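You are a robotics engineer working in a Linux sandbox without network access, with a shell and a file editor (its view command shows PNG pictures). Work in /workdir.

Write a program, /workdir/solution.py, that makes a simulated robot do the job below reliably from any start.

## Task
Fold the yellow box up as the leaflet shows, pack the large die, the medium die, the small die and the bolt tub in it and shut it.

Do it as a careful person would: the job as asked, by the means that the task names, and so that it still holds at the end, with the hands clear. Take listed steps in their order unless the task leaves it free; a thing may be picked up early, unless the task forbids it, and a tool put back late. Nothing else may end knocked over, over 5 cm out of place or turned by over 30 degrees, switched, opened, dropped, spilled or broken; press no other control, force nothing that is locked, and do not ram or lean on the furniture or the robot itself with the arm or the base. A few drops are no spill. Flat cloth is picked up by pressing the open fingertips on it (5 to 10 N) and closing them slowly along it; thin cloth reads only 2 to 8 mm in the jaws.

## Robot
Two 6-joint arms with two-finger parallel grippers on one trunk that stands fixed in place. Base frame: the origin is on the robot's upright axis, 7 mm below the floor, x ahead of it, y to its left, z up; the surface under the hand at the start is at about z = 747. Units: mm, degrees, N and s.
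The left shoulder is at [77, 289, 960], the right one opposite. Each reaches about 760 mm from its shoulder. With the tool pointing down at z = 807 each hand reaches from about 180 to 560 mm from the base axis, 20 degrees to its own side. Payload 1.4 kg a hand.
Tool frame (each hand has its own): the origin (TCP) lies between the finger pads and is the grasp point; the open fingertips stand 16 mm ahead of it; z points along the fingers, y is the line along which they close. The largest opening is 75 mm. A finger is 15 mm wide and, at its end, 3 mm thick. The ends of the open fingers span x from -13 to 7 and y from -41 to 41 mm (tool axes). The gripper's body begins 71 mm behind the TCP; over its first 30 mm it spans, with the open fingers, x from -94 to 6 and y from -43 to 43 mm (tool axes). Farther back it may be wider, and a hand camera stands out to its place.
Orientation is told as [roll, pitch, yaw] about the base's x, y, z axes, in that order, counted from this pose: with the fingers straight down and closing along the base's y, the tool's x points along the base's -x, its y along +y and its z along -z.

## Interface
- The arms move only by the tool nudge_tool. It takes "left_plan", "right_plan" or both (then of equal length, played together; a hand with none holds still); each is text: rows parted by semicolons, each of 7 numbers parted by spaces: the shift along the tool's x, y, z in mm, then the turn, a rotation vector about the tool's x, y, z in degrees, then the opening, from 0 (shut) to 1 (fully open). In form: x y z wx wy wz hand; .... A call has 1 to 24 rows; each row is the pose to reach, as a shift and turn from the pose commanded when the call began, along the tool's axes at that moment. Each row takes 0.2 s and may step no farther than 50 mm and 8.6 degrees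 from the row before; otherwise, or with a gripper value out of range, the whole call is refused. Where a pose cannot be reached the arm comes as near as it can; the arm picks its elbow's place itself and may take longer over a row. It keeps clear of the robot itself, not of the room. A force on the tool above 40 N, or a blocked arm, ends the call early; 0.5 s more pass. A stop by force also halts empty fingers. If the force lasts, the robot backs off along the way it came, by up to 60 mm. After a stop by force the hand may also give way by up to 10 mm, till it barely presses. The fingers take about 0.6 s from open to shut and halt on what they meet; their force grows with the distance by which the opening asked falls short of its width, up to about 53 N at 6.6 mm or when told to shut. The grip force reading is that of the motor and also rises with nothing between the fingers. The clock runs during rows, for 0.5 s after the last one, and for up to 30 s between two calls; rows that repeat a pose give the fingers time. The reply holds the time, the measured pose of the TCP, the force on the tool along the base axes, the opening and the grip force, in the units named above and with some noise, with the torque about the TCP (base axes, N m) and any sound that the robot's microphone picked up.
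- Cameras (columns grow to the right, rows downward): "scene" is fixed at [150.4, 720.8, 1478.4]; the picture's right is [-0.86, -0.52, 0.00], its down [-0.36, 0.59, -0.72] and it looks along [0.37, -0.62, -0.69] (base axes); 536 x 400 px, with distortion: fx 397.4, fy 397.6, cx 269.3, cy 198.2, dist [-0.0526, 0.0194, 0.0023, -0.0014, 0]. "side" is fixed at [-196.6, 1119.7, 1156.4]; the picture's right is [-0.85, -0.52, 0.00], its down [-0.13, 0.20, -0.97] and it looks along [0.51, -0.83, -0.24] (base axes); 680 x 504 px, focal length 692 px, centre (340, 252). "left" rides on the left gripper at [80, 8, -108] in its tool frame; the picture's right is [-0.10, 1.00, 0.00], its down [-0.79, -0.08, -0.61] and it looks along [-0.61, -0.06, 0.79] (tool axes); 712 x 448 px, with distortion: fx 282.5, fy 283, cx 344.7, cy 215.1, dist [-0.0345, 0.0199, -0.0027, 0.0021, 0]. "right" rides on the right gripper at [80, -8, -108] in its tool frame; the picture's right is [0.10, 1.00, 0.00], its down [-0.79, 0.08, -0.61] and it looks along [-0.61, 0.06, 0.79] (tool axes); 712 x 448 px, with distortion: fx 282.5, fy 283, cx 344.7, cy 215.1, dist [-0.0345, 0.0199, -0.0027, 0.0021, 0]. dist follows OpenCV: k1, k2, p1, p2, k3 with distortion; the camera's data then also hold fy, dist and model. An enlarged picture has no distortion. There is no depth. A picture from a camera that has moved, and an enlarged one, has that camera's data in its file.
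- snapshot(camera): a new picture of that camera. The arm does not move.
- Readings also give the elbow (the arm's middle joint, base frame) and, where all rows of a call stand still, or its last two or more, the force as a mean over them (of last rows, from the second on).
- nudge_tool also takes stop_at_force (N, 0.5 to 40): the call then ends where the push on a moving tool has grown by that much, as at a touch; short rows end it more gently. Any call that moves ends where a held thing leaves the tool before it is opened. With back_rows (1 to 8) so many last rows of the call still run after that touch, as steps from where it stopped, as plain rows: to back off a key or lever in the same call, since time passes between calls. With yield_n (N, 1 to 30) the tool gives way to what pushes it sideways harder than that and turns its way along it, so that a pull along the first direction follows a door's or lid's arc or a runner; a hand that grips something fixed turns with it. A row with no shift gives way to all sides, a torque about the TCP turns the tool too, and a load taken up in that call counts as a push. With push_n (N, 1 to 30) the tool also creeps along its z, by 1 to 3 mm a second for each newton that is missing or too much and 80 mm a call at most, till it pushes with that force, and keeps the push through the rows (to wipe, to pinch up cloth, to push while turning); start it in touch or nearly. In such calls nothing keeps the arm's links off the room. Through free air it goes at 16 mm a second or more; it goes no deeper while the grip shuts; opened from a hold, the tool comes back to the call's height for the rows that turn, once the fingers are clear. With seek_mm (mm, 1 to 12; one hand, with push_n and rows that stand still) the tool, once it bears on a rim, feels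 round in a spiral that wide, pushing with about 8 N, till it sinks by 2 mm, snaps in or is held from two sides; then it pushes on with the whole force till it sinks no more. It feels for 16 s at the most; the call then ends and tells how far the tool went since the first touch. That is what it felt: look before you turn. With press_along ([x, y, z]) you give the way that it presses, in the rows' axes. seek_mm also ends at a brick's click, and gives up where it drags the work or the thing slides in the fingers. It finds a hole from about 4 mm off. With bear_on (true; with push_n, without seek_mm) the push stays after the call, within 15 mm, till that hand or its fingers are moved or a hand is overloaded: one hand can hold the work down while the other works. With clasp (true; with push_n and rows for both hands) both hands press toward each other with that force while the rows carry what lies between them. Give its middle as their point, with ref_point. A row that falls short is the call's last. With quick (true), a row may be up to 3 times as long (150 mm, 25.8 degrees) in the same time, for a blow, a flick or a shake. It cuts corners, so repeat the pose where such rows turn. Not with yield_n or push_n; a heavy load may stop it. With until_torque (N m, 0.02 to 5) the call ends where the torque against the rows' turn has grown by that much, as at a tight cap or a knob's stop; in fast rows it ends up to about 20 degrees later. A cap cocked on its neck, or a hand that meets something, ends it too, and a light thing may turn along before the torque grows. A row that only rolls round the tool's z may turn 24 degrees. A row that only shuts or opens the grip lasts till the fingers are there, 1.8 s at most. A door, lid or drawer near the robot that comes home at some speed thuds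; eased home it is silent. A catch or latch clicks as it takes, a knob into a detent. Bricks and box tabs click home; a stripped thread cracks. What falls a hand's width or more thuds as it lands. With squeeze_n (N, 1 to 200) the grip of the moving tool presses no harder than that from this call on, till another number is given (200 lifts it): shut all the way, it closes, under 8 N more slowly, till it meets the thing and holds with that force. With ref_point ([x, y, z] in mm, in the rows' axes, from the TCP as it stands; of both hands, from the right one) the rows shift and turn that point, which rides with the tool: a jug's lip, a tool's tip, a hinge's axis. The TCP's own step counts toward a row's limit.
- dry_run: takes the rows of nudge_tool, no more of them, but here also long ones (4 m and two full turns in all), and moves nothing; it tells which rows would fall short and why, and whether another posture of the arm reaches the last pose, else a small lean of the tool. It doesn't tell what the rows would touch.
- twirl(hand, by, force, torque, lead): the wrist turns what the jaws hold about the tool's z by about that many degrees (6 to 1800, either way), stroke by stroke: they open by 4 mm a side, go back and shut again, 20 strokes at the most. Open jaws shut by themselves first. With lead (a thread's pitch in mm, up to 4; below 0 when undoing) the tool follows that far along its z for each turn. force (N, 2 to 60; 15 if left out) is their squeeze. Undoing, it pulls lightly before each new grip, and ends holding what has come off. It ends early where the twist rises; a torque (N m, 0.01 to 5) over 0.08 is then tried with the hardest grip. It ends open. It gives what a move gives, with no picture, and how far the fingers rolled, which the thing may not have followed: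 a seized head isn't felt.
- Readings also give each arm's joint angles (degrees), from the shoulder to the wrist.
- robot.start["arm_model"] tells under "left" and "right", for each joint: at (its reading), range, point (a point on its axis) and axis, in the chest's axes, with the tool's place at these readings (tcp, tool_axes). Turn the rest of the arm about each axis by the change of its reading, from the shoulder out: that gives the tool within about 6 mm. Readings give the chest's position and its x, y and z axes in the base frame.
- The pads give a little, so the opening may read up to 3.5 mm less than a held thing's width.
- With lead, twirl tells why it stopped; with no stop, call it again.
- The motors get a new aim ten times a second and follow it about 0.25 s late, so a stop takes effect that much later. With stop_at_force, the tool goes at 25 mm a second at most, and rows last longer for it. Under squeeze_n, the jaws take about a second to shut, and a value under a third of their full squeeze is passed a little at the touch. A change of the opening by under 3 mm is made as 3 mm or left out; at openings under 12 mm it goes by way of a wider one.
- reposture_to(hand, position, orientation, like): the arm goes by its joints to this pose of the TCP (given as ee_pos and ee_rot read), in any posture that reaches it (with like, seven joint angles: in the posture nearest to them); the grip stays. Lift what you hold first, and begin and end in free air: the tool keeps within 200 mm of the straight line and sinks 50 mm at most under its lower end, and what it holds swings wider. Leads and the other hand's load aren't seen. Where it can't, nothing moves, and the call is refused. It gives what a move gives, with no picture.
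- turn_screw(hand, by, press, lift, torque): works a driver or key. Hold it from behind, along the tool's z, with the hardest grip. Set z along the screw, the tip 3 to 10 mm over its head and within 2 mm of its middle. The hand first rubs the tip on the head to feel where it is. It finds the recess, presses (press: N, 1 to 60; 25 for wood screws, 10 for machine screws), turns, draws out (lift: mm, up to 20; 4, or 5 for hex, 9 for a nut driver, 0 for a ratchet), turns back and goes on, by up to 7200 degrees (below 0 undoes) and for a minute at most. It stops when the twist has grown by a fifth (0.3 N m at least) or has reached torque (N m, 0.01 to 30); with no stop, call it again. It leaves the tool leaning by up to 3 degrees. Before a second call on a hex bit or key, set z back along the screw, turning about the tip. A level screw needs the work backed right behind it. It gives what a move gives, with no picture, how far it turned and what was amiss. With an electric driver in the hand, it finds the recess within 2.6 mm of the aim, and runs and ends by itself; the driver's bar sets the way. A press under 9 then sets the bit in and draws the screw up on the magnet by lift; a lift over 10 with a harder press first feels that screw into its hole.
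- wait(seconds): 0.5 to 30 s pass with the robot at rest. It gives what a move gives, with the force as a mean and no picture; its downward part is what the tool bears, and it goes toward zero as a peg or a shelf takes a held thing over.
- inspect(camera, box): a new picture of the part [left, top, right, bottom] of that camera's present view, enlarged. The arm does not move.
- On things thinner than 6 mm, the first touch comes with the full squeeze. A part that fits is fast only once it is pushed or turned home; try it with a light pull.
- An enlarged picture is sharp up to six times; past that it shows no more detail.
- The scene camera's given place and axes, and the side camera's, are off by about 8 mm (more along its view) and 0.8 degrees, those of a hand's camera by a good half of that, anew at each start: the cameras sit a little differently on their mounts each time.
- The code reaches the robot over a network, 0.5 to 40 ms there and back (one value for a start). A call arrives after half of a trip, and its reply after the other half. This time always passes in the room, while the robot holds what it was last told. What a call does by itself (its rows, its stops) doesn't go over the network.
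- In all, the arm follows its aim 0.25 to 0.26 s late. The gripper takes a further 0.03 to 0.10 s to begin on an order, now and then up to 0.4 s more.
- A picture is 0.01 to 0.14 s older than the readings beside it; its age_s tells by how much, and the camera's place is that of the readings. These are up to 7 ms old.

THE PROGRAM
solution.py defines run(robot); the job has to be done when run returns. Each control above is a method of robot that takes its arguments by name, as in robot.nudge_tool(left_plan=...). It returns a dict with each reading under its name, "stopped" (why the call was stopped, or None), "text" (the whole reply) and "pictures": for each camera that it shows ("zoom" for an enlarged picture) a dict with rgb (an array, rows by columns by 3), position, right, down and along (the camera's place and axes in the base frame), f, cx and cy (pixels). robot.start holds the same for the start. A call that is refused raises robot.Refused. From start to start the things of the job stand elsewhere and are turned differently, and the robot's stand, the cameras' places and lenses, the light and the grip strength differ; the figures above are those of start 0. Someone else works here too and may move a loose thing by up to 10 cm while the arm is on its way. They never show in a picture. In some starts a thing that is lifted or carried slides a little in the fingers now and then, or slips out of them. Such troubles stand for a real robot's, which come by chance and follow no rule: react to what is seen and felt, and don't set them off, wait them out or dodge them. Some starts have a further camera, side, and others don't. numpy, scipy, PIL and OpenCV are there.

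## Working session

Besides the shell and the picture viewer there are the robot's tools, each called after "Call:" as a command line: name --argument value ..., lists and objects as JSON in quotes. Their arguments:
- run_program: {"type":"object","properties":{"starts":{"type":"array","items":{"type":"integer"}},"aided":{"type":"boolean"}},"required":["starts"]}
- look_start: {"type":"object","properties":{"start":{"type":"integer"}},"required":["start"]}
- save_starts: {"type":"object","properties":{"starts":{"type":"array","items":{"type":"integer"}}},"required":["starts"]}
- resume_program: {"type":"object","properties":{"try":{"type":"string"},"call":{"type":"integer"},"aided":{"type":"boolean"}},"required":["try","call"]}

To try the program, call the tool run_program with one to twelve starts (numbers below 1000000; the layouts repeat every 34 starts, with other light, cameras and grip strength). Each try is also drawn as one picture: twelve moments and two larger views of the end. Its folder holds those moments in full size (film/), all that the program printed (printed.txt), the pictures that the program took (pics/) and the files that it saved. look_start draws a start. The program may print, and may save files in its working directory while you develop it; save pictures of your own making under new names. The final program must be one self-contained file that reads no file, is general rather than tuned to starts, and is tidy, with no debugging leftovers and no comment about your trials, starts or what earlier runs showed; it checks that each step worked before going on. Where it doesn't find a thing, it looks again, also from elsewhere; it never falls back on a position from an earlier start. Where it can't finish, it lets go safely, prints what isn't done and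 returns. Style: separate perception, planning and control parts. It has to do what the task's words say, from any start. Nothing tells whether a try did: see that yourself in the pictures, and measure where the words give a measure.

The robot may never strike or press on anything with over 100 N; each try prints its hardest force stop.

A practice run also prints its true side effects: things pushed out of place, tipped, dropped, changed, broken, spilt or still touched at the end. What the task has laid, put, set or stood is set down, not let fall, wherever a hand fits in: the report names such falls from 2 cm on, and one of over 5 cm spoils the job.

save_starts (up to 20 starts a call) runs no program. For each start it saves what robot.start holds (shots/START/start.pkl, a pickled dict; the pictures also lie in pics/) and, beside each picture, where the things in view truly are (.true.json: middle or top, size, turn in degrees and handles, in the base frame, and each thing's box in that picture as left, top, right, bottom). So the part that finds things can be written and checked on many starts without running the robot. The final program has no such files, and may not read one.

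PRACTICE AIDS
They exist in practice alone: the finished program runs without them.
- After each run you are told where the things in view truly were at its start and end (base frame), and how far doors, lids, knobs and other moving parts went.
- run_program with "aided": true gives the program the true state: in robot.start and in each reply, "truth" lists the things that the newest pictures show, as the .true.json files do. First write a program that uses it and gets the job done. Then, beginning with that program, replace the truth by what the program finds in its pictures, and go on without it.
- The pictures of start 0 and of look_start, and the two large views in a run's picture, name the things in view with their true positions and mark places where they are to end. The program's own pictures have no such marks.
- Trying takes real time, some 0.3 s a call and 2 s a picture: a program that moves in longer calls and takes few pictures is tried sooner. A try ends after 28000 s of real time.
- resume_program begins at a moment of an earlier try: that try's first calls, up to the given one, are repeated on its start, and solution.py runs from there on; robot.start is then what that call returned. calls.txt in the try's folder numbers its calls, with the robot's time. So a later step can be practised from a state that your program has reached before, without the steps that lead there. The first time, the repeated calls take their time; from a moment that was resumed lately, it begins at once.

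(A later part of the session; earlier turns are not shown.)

```bash
cd /workdir && cat src/ctl.py
```

```text
import re

FRICTION_LAG = np.array([0.42, 1.45, 0.9, 1.35, 0.95, 1.05])
STIFFNESS = np.array([75.0, 75.0, 75.0, 13.0, 13.0, 10.0])
WRIST_DELAY = np.array([0, 0, 0, 0.45, 0.45, 0.45])
TIP = np.array([0.0, 0.0, 16.0])
JAWS = 75.0


class Unreachable(Exception):
    pass


class Step:
    """A waypoint: tool pose, jaw width (None keeps it), and the force (N) and torque (N m) that the fingertips exert."""

    def __init__(self, T, width=None, force=(0, 0, 0), torque=(0, 0, 0), speed=None):
        self.T, self.width, self.load, self.speed = T, width, np.r_[force, torque].astype(float), speed


class Arm:
    """One arm: its calibration, where it is, and where it has been told to be."""

    def __init__(self, start, hand):
        self.hand = hand
        self.chain = Chain(start, hand)
        self.chain.low[2] = 21.0
        self.offset = np.zeros(6)
        self.base, self.flange = np.eye(4), np.eye(4)
        self.mount = self.stated_mount = inv(read_pose(start, hand)) @ View(start["pictures"][hand]).pose
        self.lag, self.bias, self.lead = FRICTION_LAG.copy(), np.zeros(6), np.zeros(6)
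        self.grip, self.load = 1.0, np.zeros(6)
        self.read(start)
        self.q_aim, self.q_cmd, self.anchored = self.q.copy(), None, False

    def read(self, reply):
        self.q = self.chain.ik(read_pose(reply, self.hand))
        self.opening = reply[self.hand + "_opening"]

    def pose_at(self, q):
        return self.base @ self.chain.fk(q + self.offset) @ self.flange

    @property
    def pose(self):
        return self.pose_at(self.q)

    @property
    def aim(self):
        return self.pose_at(self.q_aim)

    def angles(self, T):
        """Motor angles for true tool poses."""
        return self.chain.ik(inv(self.base) @ T @ inv(self.flange)) - self.offset

    def slack(self, q):
        """Degrees left to the nearest joint limit."""
        return np.minimum(q - self.chain.low, self.chain.high - q).min(-1)

    def solve(self, T, q=None, margin=2.5):
        """Motor angles within the limits for a true tool pose, and by how much they miss it."""
        q = np.clip(self.angles(T), self.chain.low + margin, self.chain.high - margin)
        distance, angle = gap(self.pose_at(q), T)
        return q, distance + 3 * angle

    def give(self, q, load):
        """How far (degrees) the soft joints give way under a load at the fingertips."""
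        T, J = self.chain.fk_jacobian(q)
        torque = load[3:] + np.cross(T[:3, :3] @ TIP / 1000, load[:3])
        return np.degrees((J[:3].T @ load[:3] / 1000 + J[3:].T @ torque) / STIFFNESS)

    def command(self, q, load, ahead):
        """The motor command that, friction and load allowed for, takes the arm on to q."""
        self.lead = np.clip(self.lead + (q - self.q_aim) / 0.15, -1, 1)
        self.q_aim, self.load = q, load
        q = q + ahead + self.bias + self.lag * self.lead + self.give(q, load)
        return np.clip(q, self.chain.low + 0.3, self.chain.high - 0.3)


class Rig:
    """Both arms, moved together along paths of true tool poses."""

    def __init__(self, robot):
        self.robot = robot
        self.left, self.right = self.arms = Arm(robot.start, "left"), Arm(robot.start, "right")
        self.sounds = []

    def take(self, reply):
        for arm in self.arms:
            arm.read(reply)
        self.reply = reply
        return reply

    def anchor(self, arm, q=None):
        """Commands an absolute pose, so that the command is known exactly."""
        q = arm.q if q is None else q
        T = arm.chain.fk(q)
        angles = Rotation.from_matrix(T[:3, :3] @ TOOL_DOWN).as_euler("xyz", degrees=True)
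        self.take(self.robot.reposture_to(hand=arm.hand, position=[float(v) for v in T[:3, 3]],
                                          orientation=[float(v) for v in angles]))
        arm.q_cmd, arm.q_aim, arm.lead, arm.anchored = q.copy(), arm.q.copy(), np.zeros(6), True

    def send(self, rows, **options):
        """Plays rows of (motor command, opening) for each arm. The jaws' slip alarm is passed over."""
        rows = {arm: list(steps) for arm, steps in rows.items()}
        while any(rows.values()):
            origins = {arm: arm.chain.fk(arm.q_cmd) for arm in rows}
            plans, played = {arm: [] for arm in rows}, []
            previous = {arm: arm.q_cmd for arm in rows}
            for k in range(len(next(iter(rows.values())))):
                gaps = [gap(arm.chain.fk(previous[arm]), arm.chain.fk(steps[k][0])) for arm, steps in rows.items()]
                parts = int(max(max(d / 45, a / 8) for d, a in gaps)) + 1
                if len(played) + parts > 24:
                    break
                played += [k] * parts
                for arm, steps in rows.items():
                    for i in range(1, parts + 1):
                        D = inv(origins[arm]) @ arm.chain.fk(previous[arm] + (steps[k][0] - previous[arm]) * i / parts)
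                        numbers = [*D[:3, 3], *np.degrees(rotvec(D[:3, :3])), steps[k][1]]
                        plans[arm].append(" ".join("%.3f" % v for v in numbers))
                    previous[arm] = steps[k][0]
            reply = self.take(self.robot.nudge_tool(**{arm.hand + "_plan": ";".join(p) for arm, p in plans.items()}, **options))
            short = [k + ": " + str(v) for k, v in reply.items() if "out of reach" in k]
            stopped = reply["stopped"] or ""
            row = re.search(r"row (\d+)", stopped)
            last = played[min(int(row.group(1)), len(played)) - 1] if row else played[-1]
            for arm, steps in rows.items():
                arm.q_cmd, arm.grip = steps[last]
                if stopped or short:
                    arm.q_cmd, arm.anchored = arm.q.copy(), False
            if short or (stopped and "left the tool" not in stopped):
                for arm in rows:
                    arm.q_aim, arm.load = arm.q.copy(), np.zeros(6)
                raise Unreachable(stopped + str(short))
            rows = {arm: steps[last + (not stopped):] for arm, steps in rows.items()}
        return True

    def go(self, paths, speed=100.0, **options):
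        """Moves each arm through its waypoints; the arms reach waypoints of the same number together."""
        paths = {arm: [s if isinstance(s, Step) else Step(s) for s in (path if isinstance(path, list) else [path])]
                 for arm, path in paths.items()}
        targets = {arm: [] for arm in paths}
        last = {arm: (arm.aim, arm.q_aim, arm.grip, arm.load) for arm in paths}
        for k in range(max(map(len, paths.values()))):
            goals = {arm: path[min(k, len(path) - 1)] for arm, path in paths.items()}
            gaps = [(*gap(last[arm][0], goal.T), np.linalg.norm((goal.load - last[arm][3])[:3])) for arm, goal in goals.items()]
            pace = min(goal.speed or speed for goal in goals.values())
            swing = max(np.abs(arm.solve(goal.T)[0] - last[arm][1])[:4].max() for arm, goal in goals.items())
            count = int(np.ceil(max(max(d / min(0.2 * pace, 32), max(a, swing) / min(0.06 * pace, 6.5), f / 4, 0.1) for d, a, f in gaps)))
            for arm, goal in goals.items():
                T, q, grip, load = last[arm]
                new_grip = grip if goal.width is None else float(np.clip(goal.width / JAWS, 0, 1))
                for s in np.arange(1, count + 1) / count:
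                    q, miss = arm.solve(blend(T, goal.T, s), q)
                    if miss > 6:
                        raise Unreachable(f"{arm.hand} hand misses {goal.T[:3, 3].round()} by {miss:.0f} at {q.round()}")
                    targets[arm].append((q, grip + s * (new_grip - grip), load + s * (goal.load - load)))
                last[arm] = (goal.T, q, new_grip, goal.load)
        return self.play(targets, **options)

    def play(self, targets, **options):
        """Plays rows of (motor angles, opening, load), with the sluggish wrist joints led a little."""
        rows = {}
        for arm, steps in targets.items():
            steps = steps + steps[-1:]
            angles = np.array([arm.q_aim] + [step[0] for step in steps + steps[-1:]])
            ahead = (angles[2:] - angles[:-2]) / 2 * WRIST_DELAY
            rows[arm] = [(arm.command(q, load, lead), grip) for (q, grip, load), lead in zip(steps, ahead)]
        return self.send(rows, **options)

    def settle(self, *arms, tolerance=1.2, rounds=4):
        """Corrects what friction has left between the arms' aims and their readings."""
        for _ in range(rounds):
            rows = {}
            for arm in arms:
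                distance, angle = gap(arm.pose @ pose(p=TIP), arm.aim @ pose(p=TIP))
                if distance > tolerance or angle > 0.8 * tolerance:
                    error = arm.q_aim - arm.q
                    lead = np.where(np.abs(error) > [0.08, 0.1, 0.12, 0.2, 0.2, 0.4], np.sign(error), 0)
                    pull = (arm.q_cmd - arm.q) * lead
                    step = 0.75 * error * np.abs(lead) + lead * np.maximum(0.72 * arm.lag - pull, 0)
                    arm.lead = np.where(lead == 0, arm.lead, lead)
                    rows[arm] = [(np.clip(arm.q_cmd + step, arm.chain.low + 0.3, arm.chain.high - 0.3), arm.grip)] * 2
            if not rows:
                return
            self.send(rows)

    def set_grip(self, grips, **options):
        self.send({arm: [(arm.q_cmd, grip)] for arm, grip in grips.items()}, **options)

    def look(self, arm):
        """The hand camera's view, with the camera where the calibration puts it."""
        view = View(self.robot.snapshot(camera=arm.hand)["pictures"][arm.hand])
        arm.q = arm.chain.ik(view.pose @ inv(arm.stated_mount))
        view.pose = arm.pose @ arm.mount
        return view
```

```bash
cd /workdir && cat tmp/f1.py tmp/build.py tmp/dev.py tmp/state.py tmp/e14.py
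```

```text
def hinge_frame(B,name,along=0,folds={}):
    parent,pt,ax,_=PANELS[name]
    P=B@panel_poses(folds)[parent]
    h=np.array([*ax,0.]); up=np.array([0,0,1.]); out=np.cross(up,h)
    p=np.array([*pt,1.5])+np.abs(h)*along
    return P@pose(np.array([out,-h,up]).T,p)   # x out, z up, folding turns about -y
def hand_at(H,p,lean,flip,tip=(0,0,16),beta=0):
    """tip: (x, outward, z) in hand"""
    c=np.array([np.cos(np.radians(lean)),0,np.sin(np.radians(lean))]); z=rot(c,beta)@np.array([c[2],0,-c[0]]); y=flip*c
    R=np.array([np.cross(y,z),y,z]).T
    return H@pose(R,np.array([p[0],0,p[1]])-R@np.array([tip[0],tip[1]*flip,tip[2]]))
def un(phi):
    c,s=np.cos(np.radians(phi)),np.sin(np.radians(phi)); return np.array([c,s]),np.array([-s,c])
def two_point(H,L,phi,lean,s,flip,press=3,extra=0):
    u,n=un(phi); E=L*u-1.5*n; r=np.radians(phi-lean)
    w=min(75,(3+s*np.cos(r))/np.sin(r)+extra)
    return Step(hand_at(H,E,lean,flip,(0,w/2,16-s)),w if w>4 else 0,force=(0,0,-press))
def face(H,d,phi,flip,width=None,press=3,beta=0):
    u,n=un(phi); return Step(hand_at(H,d*u,phi-90,flip,beta=beta),width,force=(0,0,-press))
def rep(R,rig,B,H,tag,pic=True,**k):
    a=k.pop('arm',rig.left); T=inv(H)@a.pose; A=inv(H)@a.aim
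    print(tag,'tip',apply(T,TIP),'dev',apply(T,TIP)-apply(A,TIP),'op',a.opening,'ff',rig.reply[a.hand+'_finger_force'],'F',H[:3,:3].T@np.array(rig.reply[a.hand+'_wrist_force']),end=' ')
    return shot(R,B,'',at=k.get('at',(-70,0,30)),size=k.get('size',100))
NAMES={'left side':'near_side','right side':'far_side','left front ear':'near_front_ear','left back ear':'near_back_ear','right front ear':'far_front_ear','right back ear':'far_back_ear','front wall':'front','wall top':'top','inner wall':'inner','back wall':'back','lid':'lid','left lid wing':'near_wing','right lid wing':'far_wing','lid flap':'flap'}
SHORT={'near_side':'ns','far_side':'fs','near_front_ear':'nfe','near_back_ear':'nbe','far_front_ear':'ffe','far_back_ear':'fbe','near_wing':'nw','far_wing':'fw'}
class X: pass
def see(tag=None,cam='scene',zoom=None):
    r=X.R.snapshot(camera=cam) if zoom is None else X.R.inspect(camera=cam,box=zoom)
    T={t['name'].replace('yellow box ',''):t for t in r.get('truth',[])}
    if 'yellow box' in T: KEEP['B']=KEEP['M']@true_box(T)
    F=KEEP['F']=dict(KEEP.get('F',{}))
    for n,t in T.items():
        if 'now' in t: F[NAMES.get(n,n)]=t['now']
    B=KEEP['B']; X.T=T
    if tag is not None: print(tag,'#%d'%X.R.ncalls(),'box %.0f %.0f yaw %.1f'%(B[0,3],B[1,3],yaw_of(B)),'tilt',T.get('yellow box',{}).get('tilt'),' '.join('%s=%.0f'%(SHORT.get(n,n),v) for n,v in F.items() if abs(v)>1.5))
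    return B,F
def pic(tag,at=(0,0,30),size=150,cam='side'):
    v=View(dict(X.R.start['pictures'][cam],rgb=np.zeros((4,4,3),np.uint8)))
    p=apply(KEEP['B'],at); u=v.project(p); w=size*v.f[0]/np.linalg.norm(p-v.pose[:3,3])
    return see(tag,cam,[int(u[0]-w),int(u[1]-w*.75),int(u[0]+w),int(u[1]+w*.75)])
def st(a,H=None):
    H=KEEP['B'] if H is None else H
    T=inv(H)@a.pose; A=inv(H)@a.aim; r=X.rig.reply
    return '%s tip %s dev %s op %.1f ff %.0f F %s'%(a.hand[0],apply(T,TIP),apply(T,TIP)-apply(A,TIP),a.opening,r[a.hand+'_finger_force'],H[:3,:3].T@np.array(r[a.hand+'_wrist_force']))
def begin(robot):
    X.R=Rec(robot); X.rig,k=load_state(X.R,BLOB); return X.rig,X.rig.left,X.rig.right
def up(a,h=60): return pose(p=(0,0,h))@a.aim
def best_flip(a,fn):
    c=[]
    for f in(1,-1):
        T=fn(f); q=a.q_aim.copy()
        for _ in range(3): q,m=a.solve(T,q)
        c.append((m+abs(q[5])/100,f))
    return min(c)[1]

def lean_of(a,H):
    T=inv(H)@a.pose; return np.degrees(np.arctan2(T[0,2],-T[2,2]))
def pinch_lift(a,name,L,along,f,inner=14,roll=21,press=20,squeeze=10):
    rig=X.rig; B,F=KEEP['B'],KEEP['F']; H=hinge_frame(B,name,along,F); phi=F.get(name,0)
    w=min(75,L+inner+8); lean=-np.degrees(3/w)-0.6
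    P=lambda z,lean,w,force=0,width=None:Step(hand_at(H,(-inner,z),lean,f,(0,-w/2,16)),width,force=(0,0,-force))
    if apply(inv(H)@a.aim,TIP)[2]>45 or abs(apply(inv(H)@a.aim,TIP)[1])>20: rig.go({a:[up(a,30),P(50,lean,w,0,w)]},150)
    rig.go({a:P(8+L*np.sin(np.radians(phi)),lean,w,0,w)},80,squeeze_n=200); rig.settle(a,tolerance=2)
    rig.go({a:[P(1.5,lean,w),P(1.5,lean,w,press)]},25)
    def level(need):
        nonlocal lean
        for _ in range(3):
            drop=-a.opening*np.sin(np.radians(lean_of(a,H)))
            if drop>need or phi>5: break
            lean-=1+np.degrees((need-drop)/w); rig.go({a:P(1.5,lean,w,press)},60)
        return drop
    d0=level(2.5)
    rig.go({a:[P(1.5,lean,w-k,press,0) for k in np.linspace(1,6,9)]},60,squeeze_n=squeeze)
    w=a.opening; d1=level(2.0)
    print(' ',name,'drop %.1f %.1f lean %.1f'%(d0,d1,lean),st(a,H))
    if w>25: rig.go({a:[P(1.5,roll,w,press)]},110); see('  rolled op %.0f'%a.opening)
    rig.go({a:P(1.5,roll/2,w,press/3)},80); rig.go({a:[P(1.5,roll/2,w+k,0,w+k) for k in (5,10,15)]+[P(25,0,w+15)]},80,squeeze_n=200); see('  lifted')

def two_point(H,L,phi,lean,s,flip,press=3,extra=0,beta=0,rise=0,speed=None):
    u,n=un(phi); E=L*u-1.5*n; r=np.radians(phi-lean)
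    w=min(75-extra,(3+s*np.cos(r))/np.sin(r)); s-=6*abs(np.sin(np.radians(beta)))
    return Step(pose(p=rise*H[:3,2])@hand_at(H,E-s*un(lean+90)[0]-w/2*un(lean)[0],lean,flip,beta=beta),w+extra if w+extra>3.5 else 0,force=(0,0,-press),speed=speed)
class Hold:
    def __init__(s,a,H,L,f,beta,phi):
        T=inv(H)@a.pose; p=apply(T,TIP); s.a,s.L,s.f,s.beta,s.phi=a,L,f,beta,phi
        s.d=p[2]/np.sin(np.radians(phi)); s.H=H@pose(p=(p[0]-s.d*np.cos(np.radians(phi)),p[1],0))
        s.s=L-s.d+6*abs(np.sin(np.radians(beta)))
    def at(s,phi,press=3,rise=0):
        q=face(s.H,s.d,phi,s.f,press=press,beta=s.beta); q.T=pose(p=(0,0,rise))@q.T; return q
    def turn(s,phi,speed=100,press=3):
        X.rig.go({s.a:[s.at(p,press) for p in np.linspace(s.phi,phi,int(abs(phi-s.phi)/12)+2)[1:]]},speed,squeeze_n=200); s.phi=phi
    def carry(s,H):
        A=s.at(s.phi,0,8); s.H=H
        X.rig.go({s.a:[A,s.at(s.phi,0,8)]},70,squeeze_n=200); X.rig.settle(s.a,tolerance=3); q=s.at(s.phi,1); q.speed=30; X.rig.go({s.a:q})
    def let_go(s,rest):
        lean=s.phi-90; rest=min(rest,s.phi-1)
        P=lambda p,**k:two_point(s.H,s.L,p,lean,s.s,s.f,beta=s.beta,press=0,**k)
        X.rig.go({s.a:[P(p,rise=(s.phi-p)/8,extra=10) for p in np.linspace(s.phi,rest,4)[1:]]+[P(rest,extra=20,rise=(s.phi-rest)/8),P(rest,extra=20,rise=s.s+12)]},80); see('  let go')
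def grip_panel(a,name,L,along,f,s,lean=0,beta=0):
    rig=X.rig; B,F=KEEP['B'],KEEP['F']; H=hinge_frame(B,name,along,F); phi=F[name]
    s=min(s,(L*np.sin(np.radians(phi))-2.5)/np.cos(np.radians(lean)))
    P=lambda p,**k:two_point(H,L,p,lean,s,f,beta=beta,**k)
    rig.go({a:P(phi,extra=16,press=0,rise=s+8)},120,squeeze_n=200); rig.settle(a,tolerance=2)
    rig.go({a:[P(phi,extra=14,press=0,rise=6),P(phi,extra=14,press=1,speed=20)]},50)
    path=[P(phi,extra=9),P(phi,extra=4),P(phi)]+[P(p) for p in phi+(90+lean-phi)*np.linspace(0,1,int((90+lean-phi)/4)+2)[1:]**1.4]+[P(90+lean)]*2
    widths=[q.width for q in path]
    for q,w in zip(path[3:],widths[2:]): q.width=w
    rig.go({a:path},60,squeeze_n=28)
    h=Hold(a,H,L,f,beta,90+lean); see('  gripped s=%.0f/%.0f '%(s,h.s)+st(a,H)); return h
def raise_panel(a,name,L,along,f,inner=14,need=13):
    for k in range(5):
        phi=KEEP['F'].get(name,0)
        if L*np.sin(np.radians(phi))>need: return
        pinch_lift(a,name,L,along,f,inner,roll=26 if phi<4 else 30)
    raise RuntimeError('no lift')

def cosd(a): return np.cos(np.radians(a))
def sind(a): return np.sin(np.radians(a))
def sweep(a,name,L,along,f,goal,lean=35,beta=0,press=22):
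    rig=X.rig; B,F=KEEP['B'],KEEP['F']; H=hinge_frame(B,name,along,F); phi=F[name]
    d=min(L+4,75-L*cosd(phi)-11)
    def width(phi,l):
        if phi<=90+l: return d*cosd(l)+L*cosd(phi-l)+1.5
        return d*cosd(l)-(d*sind(l)*sind(phi-90-l)-1.5)/cosd(phi-90-l)
    def P(l,w,z=1.5,force=press,**k): return Step(hand_at(H,(-d,z+6*abs(sind(beta))),l,f,(0,-w/2,16),beta),w,force=(0,0,-force),**k)
    rig.go({a:[up(a,10),P(2,75,L+15,0)]},150,squeeze_n=200); rig.settle(a,tolerance=2)
    rig.go({a:[P(2,75,10,0),P(2,75,1.5,0,speed=25),P(2,75,speed=25)]},70); print('  pinned d=%.0f'%d,st(a,H))
    path=[P(l,min(75,width(p,l))) for p,l in zip(np.linspace(phi,90+lean,9),np.linspace(2,lean,9))]
    path+=[P(lean,max(0,width(p,lean)-1)) for p in np.linspace(90+lean,goal,7)[1:]]
    rig.go({a:path},60); pic('  swept '+st(a,H),size=170)
    rig.go({a:path[::-2]+[P(2,75,1.5,0),P(2,75,L+15,0)]},80); see('  done')

def other_of(a): return X.rig.arms[a is X.rig.left]
def balls_now(a): return arm_balls(a,a.q_aim,a.grip*75)
def travel(a,T,width=None,height=110):
    rig=X.rig; z=KEEP['B'][2,3]+height
    lift=lambda T:pose(p=(0,0,max(0,z-apply(T,TIP)[2])))@T
    rig.go({a:lift(a.aim)},150)
    q0=a.q_aim.copy(); q1,m=a.solve(lift(T)); g0=a.grip; g1=g0 if width is None else width/75
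    n=int(np.max(np.abs(q1-q0)/[3.5,4,4,6,6,7]))+2
    rig.play({a:[(q0+(q1-q0)*s,g0+(g1-g0)*s,np.zeros(6)) for s in np.arange(1,n+1)/n]},squeeze_n=200)
    if not a.anchored: rig.anchor(a,q1)
def raised(without=()):
    p=box_points(KEEP['B'],KEEP['F'],without); return p[p[:,2]>KEEP['B'][2,3]+8]
def pin(a,p,away=None,force=22):
    rig=X.rig; B=KEEP['B']; tip=apply(B,(*p,3))
    paths=poses_of(ATTITUDES[:,None],tip+np.array([[0,0,0],[0,0,100.]]))
    cost=TILTS/40
    if away is not None: cost=cost-3*ATTITUDES[:,:,2]@(B[:3,:3]@-np.array([*away,0.]))
    k,c=choose(a,paths,0,cost,raised()); T=paths[k,0]; T=pose(p=(0,0,6*abs(T[2,0])))@T
    travel(a,T,0); rig.go({a:pose(p=(0,0,15))@T},120); rig.settle(a,tolerance=3)
    rig.go({a:[Step(T),Step(T,force=(0,0,-force))]},25); print('  pin cost %.1f tilt %d'%(c,TILTS[k]),st(a))
def unpin(a): X.rig.go({a:[Step(a.aim),up(a,100)]},120)
def ear_paths(name,angles,radius=40,height=30):
    B,F=KEEP['B'],KEEP['F']; side=PANELS[name][0]; sx=np.sign(PANELS[side][1][0]); sy=np.sign(PANELS[name][1][1])
    hb=hand_balls(0,'left'); hb=hb[hb[:,2]>-1]; rel=turned(ATTITUDES[:,None],hb[:,:3]-TIP)
    out=[]
    for phi in angles:
        P=B@panel_poses({**F,name:phi})[name]; n=P[:3,2]
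        c=apply(P,(sx*(86.5+height),sy*(68.1+radius),0))
        out.append(poses_of(ATTITUDES,c-n*(rel@n+hb[:,3]).max(1)[:,None]))
    return np.stack(out,1)
def push_ear(a,name,goal):
    rig=X.rig; B,F=KEEP['B'],KEEP['F']; phi=F.get(name,0)
    angles=np.linspace(phi-14,goal,10); paths=ear_paths(name,angles)
    hb=hand_balls(0,'left'); hb=hb[(hb[:,2]>-10)]; 
    dig=0
    for j in range(0,10,3):
        P=inv(B@panel_poses({**F,name:angles[j]})[name])@paths[:,j]
        dig=np.maximum(dig,(turned(P[:,None,:3,:3],hb[:,:3])[...,2]+P[:,None,2,3]+hb[:,3]).max(1))
    k,c=choose(a,paths[:,::3],0,TILTS/30+dig/12,raised((name,)),balls_now(other_of(a)),14); path=list(paths[k])
    print('  ear cost %.1f tilt %d dig %.0f'%(c,TILTS[k],dig[k]))
    travel(a,path[0],0); rig.go({a:pose(p=(0,0,30))@path[0]},120); rig.settle(a,tolerance=3)
    rig.go({a:path},60); pic('  pushed '+st(a),size=170)
    rig.go({a:path[-2:-5:-1]+[pose(p=(0,0,50))@path[-5]]},80); see('  done')

def arc_step(H,f,rad,phi,lean,w,beta=0,radial=0,down=0,tang=0,z=0,x=0,**k):
    u,n=un(phi); p=rad*u-1.5*n; F=-radial*u+tang*n
    return Step(hand_at(H,(p[0]+x,p[1]+z+6*abs(sind(beta))),lean,f,(0,w/2 if w else -2.5,16),beta),w,force=H[:3,:3]@[F[0],0,F[1]-down],**k)
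def lift_edge(a,name,L,along,f,goal=75,lean=-15,beta=0,w=75,push=12):
    rig=X.rig; H=hinge_frame(KEEP['B'],name,along)
    P=lambda rad,phi,**k:arc_step(H,f,rad,phi,lean,w,beta,**k)
    travel(a,P(L+8,0).T,w)
    rig.go({a:P(L+8,0,z=9)},100); rig.settle(a,tolerance=2)
    rig.go({a:[P(L+8,0,z=-1.5),P(L+8,0,down=6,z=-1.5),P(L,0,radial=push,down=6,z=-1.5),P(L,0,radial=push,down=12,z=-1.5)]},25)
    path=[P(L,0,radial=push,down=3)]+[P(L,p,radial=push*max(.3,1-p/70),tang=p*3/L) for p in np.linspace(10,goal,6)]
    rig.go({a:path},50); see('  lifted '+st(a,H))
    rig.go({a:[P(L,goal*.7),P(L,goal*.4),P(L,goal*.4,x=6),P(L,goal*.4,x=6,z=40)]},60); see('  done')
def push_over(a,name,L,along,f,goal,lean=-10,beta=0,k=3.0,extra=0):
    rig=X.rig; H=hinge_frame(KEEP['B'],name,along); r=L-13; phi=KEEP['F'][name]
    P=lambda rad,phi,**k:arc_step(H,f,rad,phi,lean,0,beta,**k)
    dz=-min(16,L*sind(phi)-3)
    travel(a,P(L,phi,x=12).T,0,70); rig.go({a:P(L,phi,x=12,z=5)},100); rig.settle(a,tolerance=3)
    path=[P(L,phi,x=12,z=dz)]+[P(L,p,z=dz,tang=k*(p-phi)/L) for p in np.arange(phi,80,15)]
    path+=[P(r,p,tang=min(k*p,2.4*k*(p-phi))/r+extra*np.clip((p-130)/15,0,1)) for p in np.linspace(max(90,phi),goal,6)]
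    rig.go({a:path},50); pic('  folded '+st(a,H),at=(*PANELS[name][1],30))
    rig.go({a:[P(r,p) for p in np.linspace(goal,goal*.55-15,5)]},60); rig.go({a:up(a,40)}); see('  done')
def roll_front(a,f,along=0):
    rig=X.rig; H=hinge_frame(KEEP['B'],'front',along); F=KEEP['F']
    def point(fa,b,r): return 48.1*un(fa)[0]+6.8*un(fa+b/2)[0]+r*un(fa+b)[0]-1.5*un(fa+b)[1]
    def P(p,lean,w,force=(0,0),**k): return Step(hand_at(H,p,lean,f,(0,-w/2-1,16)),w,force=H[:3,:3]@[force[0],0,force[1]],**k)
    a0,b0=F['front'],F['top']+F['inner']; r=30
    show=lambda t:pic(t+' '+st(a,H),at=(0,-70,30),size=120)
    return H,point,P,show
"""build.py exp.py [run call]: concatenates src + dev + experiment, embedding a saved state."""
import sys,pickle,base64,zlib,glob,os
os.chdir('/workdir')
parts=open('src/ORDER').read().split()
s=''.join(open(f'src/{p}.py').read()+'\n\n' for p in parts)+open('tmp/dev.py').read()+open('tmp/state.py').read()
if len(sys.argv)>2:
    d=glob.glob(f'runs/{sys.argv[2]}_*')[0]; n=int(sys.argv[3]); seed=d.split('start')[-1].split('_')[0]
    st=[pickle.load(open(f,'rb'))[0][2] for f in sorted(glob.glob(f'runs/*_start{seed}/log.pkl')+glob.glob(f'runs/*_start{seed}_*/log.pkl'))]
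    st=[x for x in st if x.get('t')==0][0]
    if os.path.exists(f'{d}/state_{n}.pkl'): S=pickle.load(open(f'{d}/state_{n}.pkl','rb'))
    else:
        A=pickle.load(open(f'{d}/states.pkl','rb')); S=A[max(k for k in A if k<=n)]
    s+='BLOB=%r\n'%base64.b64encode(zlib.compress(pickle.dumps((st,S,n))))
import re
e=re.sub(r"^exec_(\w+)$",lambda m:open("tmp/"+m.group(1)+".py").read(),open("tmp/"+sys.argv[1]).read(),flags=re.M)
open("solution.py","w").write(s+e)
compile(open('solution.py').read(),'s','exec')
import pickle
np.set_printoptions(precision=1,suppress=True,linewidth=200)
class Rec:
    def __init__(s,robot): s.r=robot; s.n0=0; s.start=robot.start; s.Refused=robot.Refused; s.log=[('start',{},s.strip(robot.start))]
    def strip(s,r):
        d={k:v for k,v in r.items() if k not in('pictures','text')}
        d['pictures']={c:{k:v for k,v in p.items() if k!='rgb'} for c,p in r.get('pictures',{}).items()}
        return d
    def __getattr__(s,n):
        f=getattr(s.r,n)
        def g(**k):
            s.log.append((n,k,{})); r=f(**k); s.log[-1]=(n,k,s.strip(r))
            for key in r:
                if key not in KNOWN and n not in('snapshot','inspect') and not key.startswith(('left_','right_')) and 'joints allow' not in key: print('  [%d]'%s.ncalls(),key,r[key])
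            return r
        return g
    def ncalls(s): return s.n0+sum(1 for l in s.log if l[0] not in('note','start'))
    def note(s,**k): s.log.append(('note',k,None))
    def save(s): pickle.dump(s.log,open('log.pkl','wb')); pickle.dump(STATES,open('states.pkl','wb'))
KNOWN={'stopped','text','t','chest position','chest axes','truth','pictures'}
import base64,zlib
def dump_state(rig,**k):
    pickle.dump(([dict(a.__dict__,chain=None) for a in rig.arms],k),open('state_%d.pkl'%rig.robot.ncalls(),'wb')); print('STATE at call',rig.robot.ncalls())
import copy
STATES={}; KEEP={}
_send=Rig.send
def _send2(self,*a,**k):
    r=_send(self,*a,**k)
    if hasattr(self.robot,'ncalls'): STATES[self.robot.ncalls()]=copy.deepcopy(([dict(a.__dict__,chain=None) for a in self.arms],dict(KEEP)))
    return r
Rig.send=_send2
def load_state(R,blob):
    st0,(arms,k),n=pickle.loads(zlib.decompress(base64.b64decode(blob)))
    now=R.start; R.start=st0; R.n0=n
    for h in('left','right','scene'): st0['pictures'][h]['rgb']=np.zeros((4,4,3),np.uint8)
    rig=Rig(R)
    for a,d in zip(rig.arms,arms): d.pop('chain'); d.pop('lag'); a.__dict__.update(d)
    KEEP.update(k)
    return rig,k
def tip_pose(B,p,R,tip=TIP):
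    Rw=B[:3,:3]@R@TOOL_DOWN
    return pose(Rw,apply(B,p)-Rw@np.asarray(tip,float))
def tr(R,tag='',cam='scene',zoom=None):
    r=R.snapshot(camera=cam) if zoom is None else R.inspect(camera=cam,box=zoom)
    T={t['name'].replace('yellow box ',''):t for t in r.get('truth',[])}
    b=T.get('yellow box',{})
    print(tag,'#%d'%R.ncalls(),b.get('centre'),b.get('yaw'),b.get('tilt'),{''.join(w[0] for w in n.split()):t['now'] for n,t in T.items() if 'now' in t and abs(t['now'])>0.5})
    return T
def shot(R,B,tag,cam='side',at=(0,0,30),size=200):
    v=View(R.start['pictures'][cam]) if 'rgb' in R.start['pictures'][cam] else View(dict(R.start['pictures'][cam],rgb=np.zeros((4,4,3),np.uint8)))
    p=apply(B,at); u=v.project(p); w=size*v.f[0]/np.linalg.norm(p-v.pose[:3,3])
    return tr(R,tag,cam,[int(u[0]-w),int(u[1]-w*.75),int(u[0]+w),int(u[1]+w*.75)])
def where(rig,B,tag=''):
    print(tag,*['%s tip %s dev %s op %.0f'%(a.hand[0],apply(inv(B)@a.pose,TIP).round(1),(apply(inv(B)@a.pose,TIP)-apply(inv(B)@a.aim,TIP)).round(1),a.opening) for a in rig.arms])
HINGE={'left side':(-86.5,0),'right side':(86.5,0),'front wall':(0,-71.5),'back wall':(0,71.5)}
def true_box(T):
    b=T['yellow box']; c=np.array(b['centre'],float); yaw=b['yaw']
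    a=[(np.array(HINGE[n]),np.array(T[n]['pivot'][:2])-c[:2]) for n in HINGE if n in T]
    if len(a)>1:
        A=np.array([x[0] for x in a]); P=np.array([x[1] for x in a]); A=np.vstack([A,[0,0]]); P=np.vstack([P,[0,0]])
        Am,Pm=A.mean(0),P.mean(0); H=(A-Am).T@(P-Pm); y2=np.degrees(np.arctan2(H[0,1]-H[1,0],H[0,0]+H[1,1]))
        yaw=np.clip(y2,yaw-.5,yaw+.5) if abs(y2-yaw)<5 else yaw
        c[:2]+=Pm-rot('z',yaw)[:2,:2]@Am
    return level_pose(c[0],c[1],c[2]-1.5,yaw)
exec_f1
def run(robot):
    rig,L,Rr=begin(robot)
    try:
        B,F=see('start'); LS=48.2
        push_over(L,'near_side',LS,45,-1,160,extra=4)
        push_over(L,'far_side',LS,30,1,160,lean=0,extra=4)
        travel(L,L.aim); pic('end')
    finally: X.R.save()
```

```bash
cd /workdir && cat src/cam.py src/percept.py src/calib.py tmp/e3.py tmp/e9.py tmp/e13.py tmp/last.sh tmp/lib.py
```

```text
import cv2


class View:
    """One picture with its lens and the camera's pose (x right, y down, z along)."""

    def __init__(self, picture):
        self.rgb = np.ascontiguousarray(picture["rgb"])
        self.height, self.width = self.rgb.shape[:2]
        self.f = np.array([picture["f"], picture.get("fy", picture["f"])], float)
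        self.centre = np.array([picture["cx"], picture["cy"]], float) - 0.5
        self.dist = np.array(picture.get("dist", np.zeros(5)), float)
        axes = np.array([picture["right"], picture["down"], picture["along"]], float).T
        self.pose = pose(Rotation.from_matrix(axes).as_matrix(), picture["position"])

    def distort(self, xy):
        k1, k2, p1, p2, k3 = self.dist
        x, y = xy[..., 0], xy[..., 1]
        r2 = np.minimum(x * x + y * y, 4.0)
        k = 1 + r2 * (k1 + r2 * (k2 + r2 * k3))
        return np.stack([x * k + 2 * p1 * x * y + p2 * (r2 + 2 * x * x),
                         y * k + p1 * (r2 + 2 * y * y) + 2 * p2 * x * y], -1)

    def project(self, points, at=None):
        """Pixels of base-frame points; far outside the picture for those behind the camera."""
        p = apply(inv(self.pose if at is None else at), points)
        z = p[..., 2:]
        return np.where(z > 5, self.distort(p[..., :2] / np.maximum(z, 5)) * self.f + self.centre, -1e4)

    def rays(self, pixels):
        seen = (np.asarray(pixels, float) - self.centre) / self.f
        xy = seen.copy()
        for _ in range(12):
            xy += seen - self.distort(xy)
        d = np.concatenate([xy, np.ones_like(xy[..., :1])], -1) @ self.pose[:3, :3].T
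        return d / np.linalg.norm(d, axis=-1, keepdims=True)

    def on_level(self, pixels, z):
        d = self.rays(pixels)
        return self.pose[:3, 3] + d * ((z - self.pose[2, 3]) / np.minimum(d[..., 2:], -1e-3))

    def inside(self, pixels, margin=0):
        return ((pixels >= margin) & (pixels <= np.array([self.width, self.height]) - 1 - margin)).all(-1)


def sample(image, pixels):
    """Bilinear values of an image at an array of pixels."""
    p = np.asarray(pixels, np.float32).reshape(-1, 2)
    pad = -len(p) % 1000
    p = np.concatenate([p, np.zeros((pad, 2), np.float32)]).reshape(-1, 1000, 2)
    out = cv2.remap(image, p, None, cv2.INTER_LINEAR, borderMode=cv2.BORDER_REPLICATE)
    out = out.reshape((-1,) + image.shape[2:])
    return out[:len(out) - pad].reshape(np.shape(pixels)[:-1] + image.shape[2:])
def yellow_mask(rgb):
    hsv = cv2.cvtColor(cv2.GaussianBlur(rgb, (3, 3), 0), cv2.COLOR_RGB2HSV)
    return (hsv[..., 0] >= 13) & (hsv[..., 0] <= 34) & (hsv[..., 1] > 135) & (hsv[..., 2] > 125)


def yellowness(rgb):
    a = rgb.astype(np.float32)
    return np.minimum(a[..., 0], 1.25 * a[..., 1]) - a[..., 2]


def level_pose(x, y, z, yaw):
    return pose(rot("z", yaw), (x, y, z))


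def yaw_of(T):
    return np.degrees(np.arctan2(T[1, 0], T[0, 0]))


def nudged(x):
    """Pose of a small turn (degrees) and shift (mm)."""
    return pose(from_rotvec(np.radians(x[:3])), x[3:6])


def search_blank(view, z, yaws=np.arange(-180, 180, 3.0), cell=4.0):
    """Coarse pose of the flat blank on the level z, and the share of it that shows yellow."""
    xs, ys = np.arange(-100, 1100, cell), np.arange(-550, 850, cell)
    grid = np.stack([*np.meshgrid(xs, ys), np.full((len(ys), len(xs)), z)], -1)
    pixels = view.project(grid)
    seen = sample(yellow_mask(view.rgb).astype(np.float32), pixels) * view.inside(pixels)
    seen = seen.astype(np.float32)
    radius = int(330 / cell)
    best = (-1e9, None)
    for yaw in yaws:
        shape = np.zeros((2 * radius + 1,) * 2, np.uint8)
        for panel in PANELS.values():
            corners = np.array(panel[3]) @ rot("z", yaw)[:2, :2].T / cell + radius
            cv2.fillPoly(shape, [np.round(corners * 16).astype(np.int32)], 1, shift=4)
        halo = cv2.dilate(shape, np.ones((9, 9), np.uint8))
        kernel = (2.0 * shape - halo).astype(np.float32) / shape.sum()
        score = cv2.filter2D(seen, -1, kernel, borderType=cv2.BORDER_CONSTANT)
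        row, col = np.unravel_index(score.argmax(), score.shape)
        if score[row, col] > best[0]:
            best = (score[row, col], level_pose(xs[col], ys[row], z, yaw))
    return best[1], best[0]


def match_outline(view, image, camera, points, normals, reach):
    """For points on a rim, the nearest pixels where yellow ends, the rim's normal in the picture, and which were found."""
    u = view.project(points, camera)
    along = view.project(points + 0.5 * np.cross([0, 0, 1], normals), camera) - u
    across = np.c_[along[:, 1], -along[:, 0]] / (np.linalg.norm(along, axis=1)[:, None] + 1e-9)
    across *= np.sign((across * (view.project(points + 0.5 * normals, camera) - u)).sum(1))[:, None]
    steps = np.arange(-reach - 2, reach + 2.01, 0.5)
    profile = sample(image, u[:, None] + across[:, None] * steps[None, :, None])
    drop = profile[:, :-4] - profile[:, 4:]
    k, rows = drop[:, 1:-1].argmax(1) + 1, np.arange(len(u))
    a, b, c = drop[rows, k - 1], drop[rows, k], drop[rows, k + 1]
    offset = steps[2:-2][k] + 0.5 * np.clip(0.5 * (a - c) / np.minimum(a - 2 * b + c, -1e-6), -1, 1)
    found = u + across * offset[:, None]
    strong = b > 0.18 * np.percentile(image, 97)
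    return found, across, view.inside(found, 4) & strong & (k > 1) & (k < drop.shape[1] - 2)


def solve_robust(residual, x, scale, prior, rounds=4):
    """Gauss-Newton with Cauchy weights; prior is the weight that draws each unknown to zero."""
    x = np.array(x, float)
    for _ in range(rounds):
        r = residual(x)
        J = np.array([(residual(x + 0.02 * e) - r) / 0.02 for e in np.eye(len(x))]).T
        w = 1 / (1 + (r / scale) ** 2)
        H = (J.T * w) @ J + np.diag(prior ** 2)
        x -= np.linalg.solve(H, (J.T * w) @ r + prior ** 2 * x)
    return x, H


def fit_camera_to_blank(view, camera, reaches=(30, 20, 12, 6, 3, 2), hidden=None, use=None):
    """Refines the camera's pose in the box frame on the flat blank's outline. Gives pose, inlier count, information."""
    image = yellowness(view.rgb)
    use = np.ones(len(EDGE_POINT), bool) if use is None else use
    points, normals = EDGE_POINT[use], EDGE_NORMAL[use]
    for reach in reaches:
        found, across, ok = match_outline(view, image, camera, points, normals, reach)
        if hidden is not None:
            ok &= sample(hidden, found) < 0.5
        if ok.sum() < 20:
            return camera, 0, np.zeros((6, 6))

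        def residual(x):
            return ((view.project(points[ok], camera @ nudged(x)) - found[ok]) * across[ok]).sum(1)
        x, H = solve_robust(residual, np.zeros(6), reach / 6, np.array([2, 2, 2, 0.4, 0.4, 0.4]) * reach / 30)
        inliers = int((np.abs(residual(x)) < 0.6).sum())
        camera = camera @ nudged(x)
    return camera, inliers, H


def find_fingertips(view):
    """Pixels of the two open fingertips in a hand camera's enlarged picture, or None."""
    value = cv2.GaussianBlur(view.rgb.max(2).astype(np.float32), (0, 0), 0.8)
    low, high = np.percentile(value, [4, 80])
    if high < 1.8 * low + 15:
        return None
    _, labels = cv2.connectedComponents((value < 0.55 * low + 0.45 * high).astype(np.uint8))
    tips = []
    for column in (0.1, 0.92):
        label = labels[-3, int(column * view.width)]
        if label == 0:
            return None
        rows, cols = np.nonzero(labels == label)
        top = rows <= rows.min() + 3
        tips.append((cols[top].mean(), rows.min() - 0.5))
    return np.array(tips)
FINGERTIP_MARKS = np.array([[5.3, -38.7, 15.5], [5.3, 38.7, 15.5]])


def calibrate_mount(rig, arm):
    """Finds where the hand camera sits, from where it sees the open fingertips."""
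    view = View(rig.robot.inspect(camera=arm.hand, box=[230, 140, 460, 285])["pictures"]["zoom"])
    tips = find_fingertips(view)
    if tips is None:
        return False
    marks = FINGERTIP_MARKS + np.outer([-1, 1], [0, (arm.opening - 75) / 2, 0])

    def residual(x):
        return (view.project(marks, pose(p=x) @ arm.mount) - tips).ravel()
    shift, _ = solve_robust(residual, np.zeros(3), 50.0, np.full(3, 0.1))
    print(arm.hand, "mount", shift.round(1), residual(shift).round(1))
    if np.abs(residual(shift)).max() > 5 or np.linalg.norm(shift) > 14:
        return False
    arm.mount = pose(p=shift) @ arm.mount
    return True


def calibrate_arms(sightings, box):
    """Fits the arms' joint offsets and the box's pose to sightings (arm, motor angles, camera in the box frame)."""
    arms = list(dict.fromkeys(s[0] for s in sightings))
    spread = np.r_[[50, 50, 50, 10], np.tile([0.8, 1, 1, 2.5, 2.5, 2.5, 3, 3, 3, 0.4, 0.4, 0.4, 1.5, 1.5, 1.5], len(arms))]

    def unpack(x):
        B = level_pose(*(box[:3, 3] + x[:3]), yaw_of(box) + x[3])
        return B, {arm: (v[:6], pose(p=v[6:9]), nudged(v[9:])) for arm, v in zip(arms, x[4:].reshape(len(arms), -1))}

    def residual(x):
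        B, models = unpack(x)
        out = []
        for arm, q, camera in sightings:
            offset, base, flange = models[arm]
            D = inv(B @ camera @ inv(arm.mount)) @ base @ arm.chain.fk(q + offset) @ flange
            out.append(np.r_[D[:3, 3] / 1.5, np.degrees(rotvec(D[:3, :3])) / 0.35])
        return np.concatenate(out)
    x, _ = solve_robust(residual, np.zeros(len(spread)), 100.0, 1 / spread, 2)
    x, _ = solve_robust(residual, x, 2.0, 1 / spread, 3)
    B, models = unpack(x)
    for arm in arms:
        arm.offset, arm.base, arm.flange = models[arm]
    return B, residual(x).reshape(-1, 6)
def run(robot):
    R=Rec(robot)
    try:
        rig=Rig(R); L,Rr=rig.arms
        v=View(robot.start['pictures']['scene']); B,sc=search_blank(v,741)
        B=B@pose(p=(0,0,-3))
        for a in rig.arms: rig.anchor(a)
        S=[]
        def sight(a):
            v=rig.look(a); cam,n,H=fit_camera_to_blank(v,inv(B)@v.pose)
            if n>150: S.append((a,a.q.copy(),cam))
        for a,views in ((L,[(-40,0,90,0,10,0),(-60,30,70,-40,0,15),(20,20,80,-70,0,0),(30,-20,70,-70,-15,-15),(-60,-40,70,30,0,-15),(-50,0,130,0,-20,0)]),
                        (Rr,[(-60,-30,70,40,0,15),(-40,-40,70,0,-5,5),(0,-60,70,70,-10,0),(30,-60,70,70,-15,-15),(-60,-60,70,-10,0,15),(-50,-40,130,0,-20,0)])):
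            for k,(x,y,z,yaw,p,r) in enumerate(views):
                try: rig.go({a:tip_pose(B,(x,y,z),rot('z',yaw)@rot('y',p)@rot('x',r))},160)
                except Unreachable as e: print(e); continue
                if k==0: calibrate_mount(rig,a)
                sight(a)
                B,res=calibrate_arms(S,B)
            rig.go({a:tip_pose(B,(-30,220 if a is L else -200,150),np.eye(3))},160)
        print(len(res),np.abs(res*[1.5,1.5,1.5,.35,.35,.35]).max(0)); print(B[:3,3],yaw_of(B),L.offset,Rr.offset)
        T=tr(R)
        dump_state(rig,B=B,M=B@inv(true_box(T)))
    finally: R.save()
exec_f1
def run(robot):
    rig,L,Rr=begin(robot)
    try:
        B,F=see('start')
        pin(L,(0,110),away=(0,1))
        push_ear(Rr,'near_front_ear',140); push_ear(Rr,'far_front_ear',140)
        unpin(L); pin(Rr,(0,-125),away=(0,-1))
        push_ear(L,'near_back_ear',140); push_ear(L,'far_back_ear',140)
        unpin(Rr); rig.go({L:up(L,40)}); pic('end',size=200)
    finally: X.R.save()
exec_f1
def run(robot):
    rig,L,a=begin(robot)
    try:
        B,F=see('start'); f=-1
        H,point,P,show=roll_front(a,f,-8); r=35; ln=-30
        p=point(36,42,r-8)+[12,0]
        rig.go({a:[P(p+[0,50],ln,60),P(p,ln,60)]},80); rig.settle(a,tolerance=2)
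        rig.go({a:[P(point(50,65,r),ln,75,(-2,0)),P(point(55,90,r),ln,75,(-2,-2)),P(point(58,108,r),ln,70,(-1,-4))]},50); show('58/108')
        rig.go({a:[P(point(60,108,r),ln,w,(-1,-4)) for w in (62,54,47)]+[P(point(75,100,r),ln,45,(-3,-5)),P(point(90,95,r),ln,48,(-5,-6))]},50); show('90/95')
        rig.go({a:[P(point(90,115,r),-18,44,(-6,-8)),P(point(90,135,r),-8,36,(-6,-8))]},40); show('135')
    finally: X.R.save()
#!/bin/bash
# montage of the zoom pictures of the newest run: last.sh cols width [sed range]
cd /workdir/runs/$(ls /workdir/runs | sort -n | tail -1)
python3 /workdir/tmp/mont.py $1 $2 $(ls pics/*zoom.png | tail -n $3)
import json,pickle,glob,os,sys
from PIL import Image
for _f in open('/workdir/src/ORDER').read().split():
    if os.path.exists(f'/workdir/src/{_f}.py'): exec(open(f'/workdir/src/{_f}.py').read())
sys.path.insert(0,'/workdir/tmp')
from truth import truth,start
from mont import mont
np.set_printoptions(precision=1,suppress=True,linewidth=200)
def loadpic(f):
    d=json.load(open(f[:-4]+'.json')); d['rgb']=np.array(Image.open(f).convert('RGB')); return d
def loadview(f): return View(loadpic(f))
def save(a,f='/workdir/tmp/m.png'): Image.fromarray(a).save(f)
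exec(open('/workdir/tmp/state.py').read())
class Fake:
    def __init__(s,st): s.start=st
def offline(run,n):
    d=glob.glob(f'/workdir/runs/{run}_*')[0]; seed=int(d.split('start')[-1].split('_')[0])
    rig=Rig(Fake(start(seed%34))); arms,k=pickle.load(open(f'{d}/state_{n}.pkl','rb'))
    for a,dd in zip(rig.arms,arms): dd.pop('chain'); a.__dict__.update(dd)
    return rig,k
def clr(rig,TL,TR,ol=75,orr=0):
    ql,ml=rig.left.solve(TL); qr,mr=rig.right.solve(TR)
    return round(clearance(arm_balls(rig.left,ql,ol),arm_balls(rig.right,qr,orr))),round(ml),round(mr)
def offline(run,n):
    d=glob.glob(f'/workdir/runs/{run}_*')[0]; seed=int(d.split('start')[-1].split('_')[0])
    rig=Rig(Fake(start(seed%34)))
    if os.path.exists(f'{d}/state_{n}.pkl'): arms,k=pickle.load(open(f'{d}/state_{n}.pkl','rb'))
    else:
        A=pickle.load(open(f'{d}/states.pkl','rb')); arms,k=A[max(j for j in A if j<=n)]
    for a,dd in zip(rig.arms,arms): dd.pop('chain'); a.__dict__.update(dd)
    return rig,k
exec(open('/workdir/tmp/f1.py').read())
```

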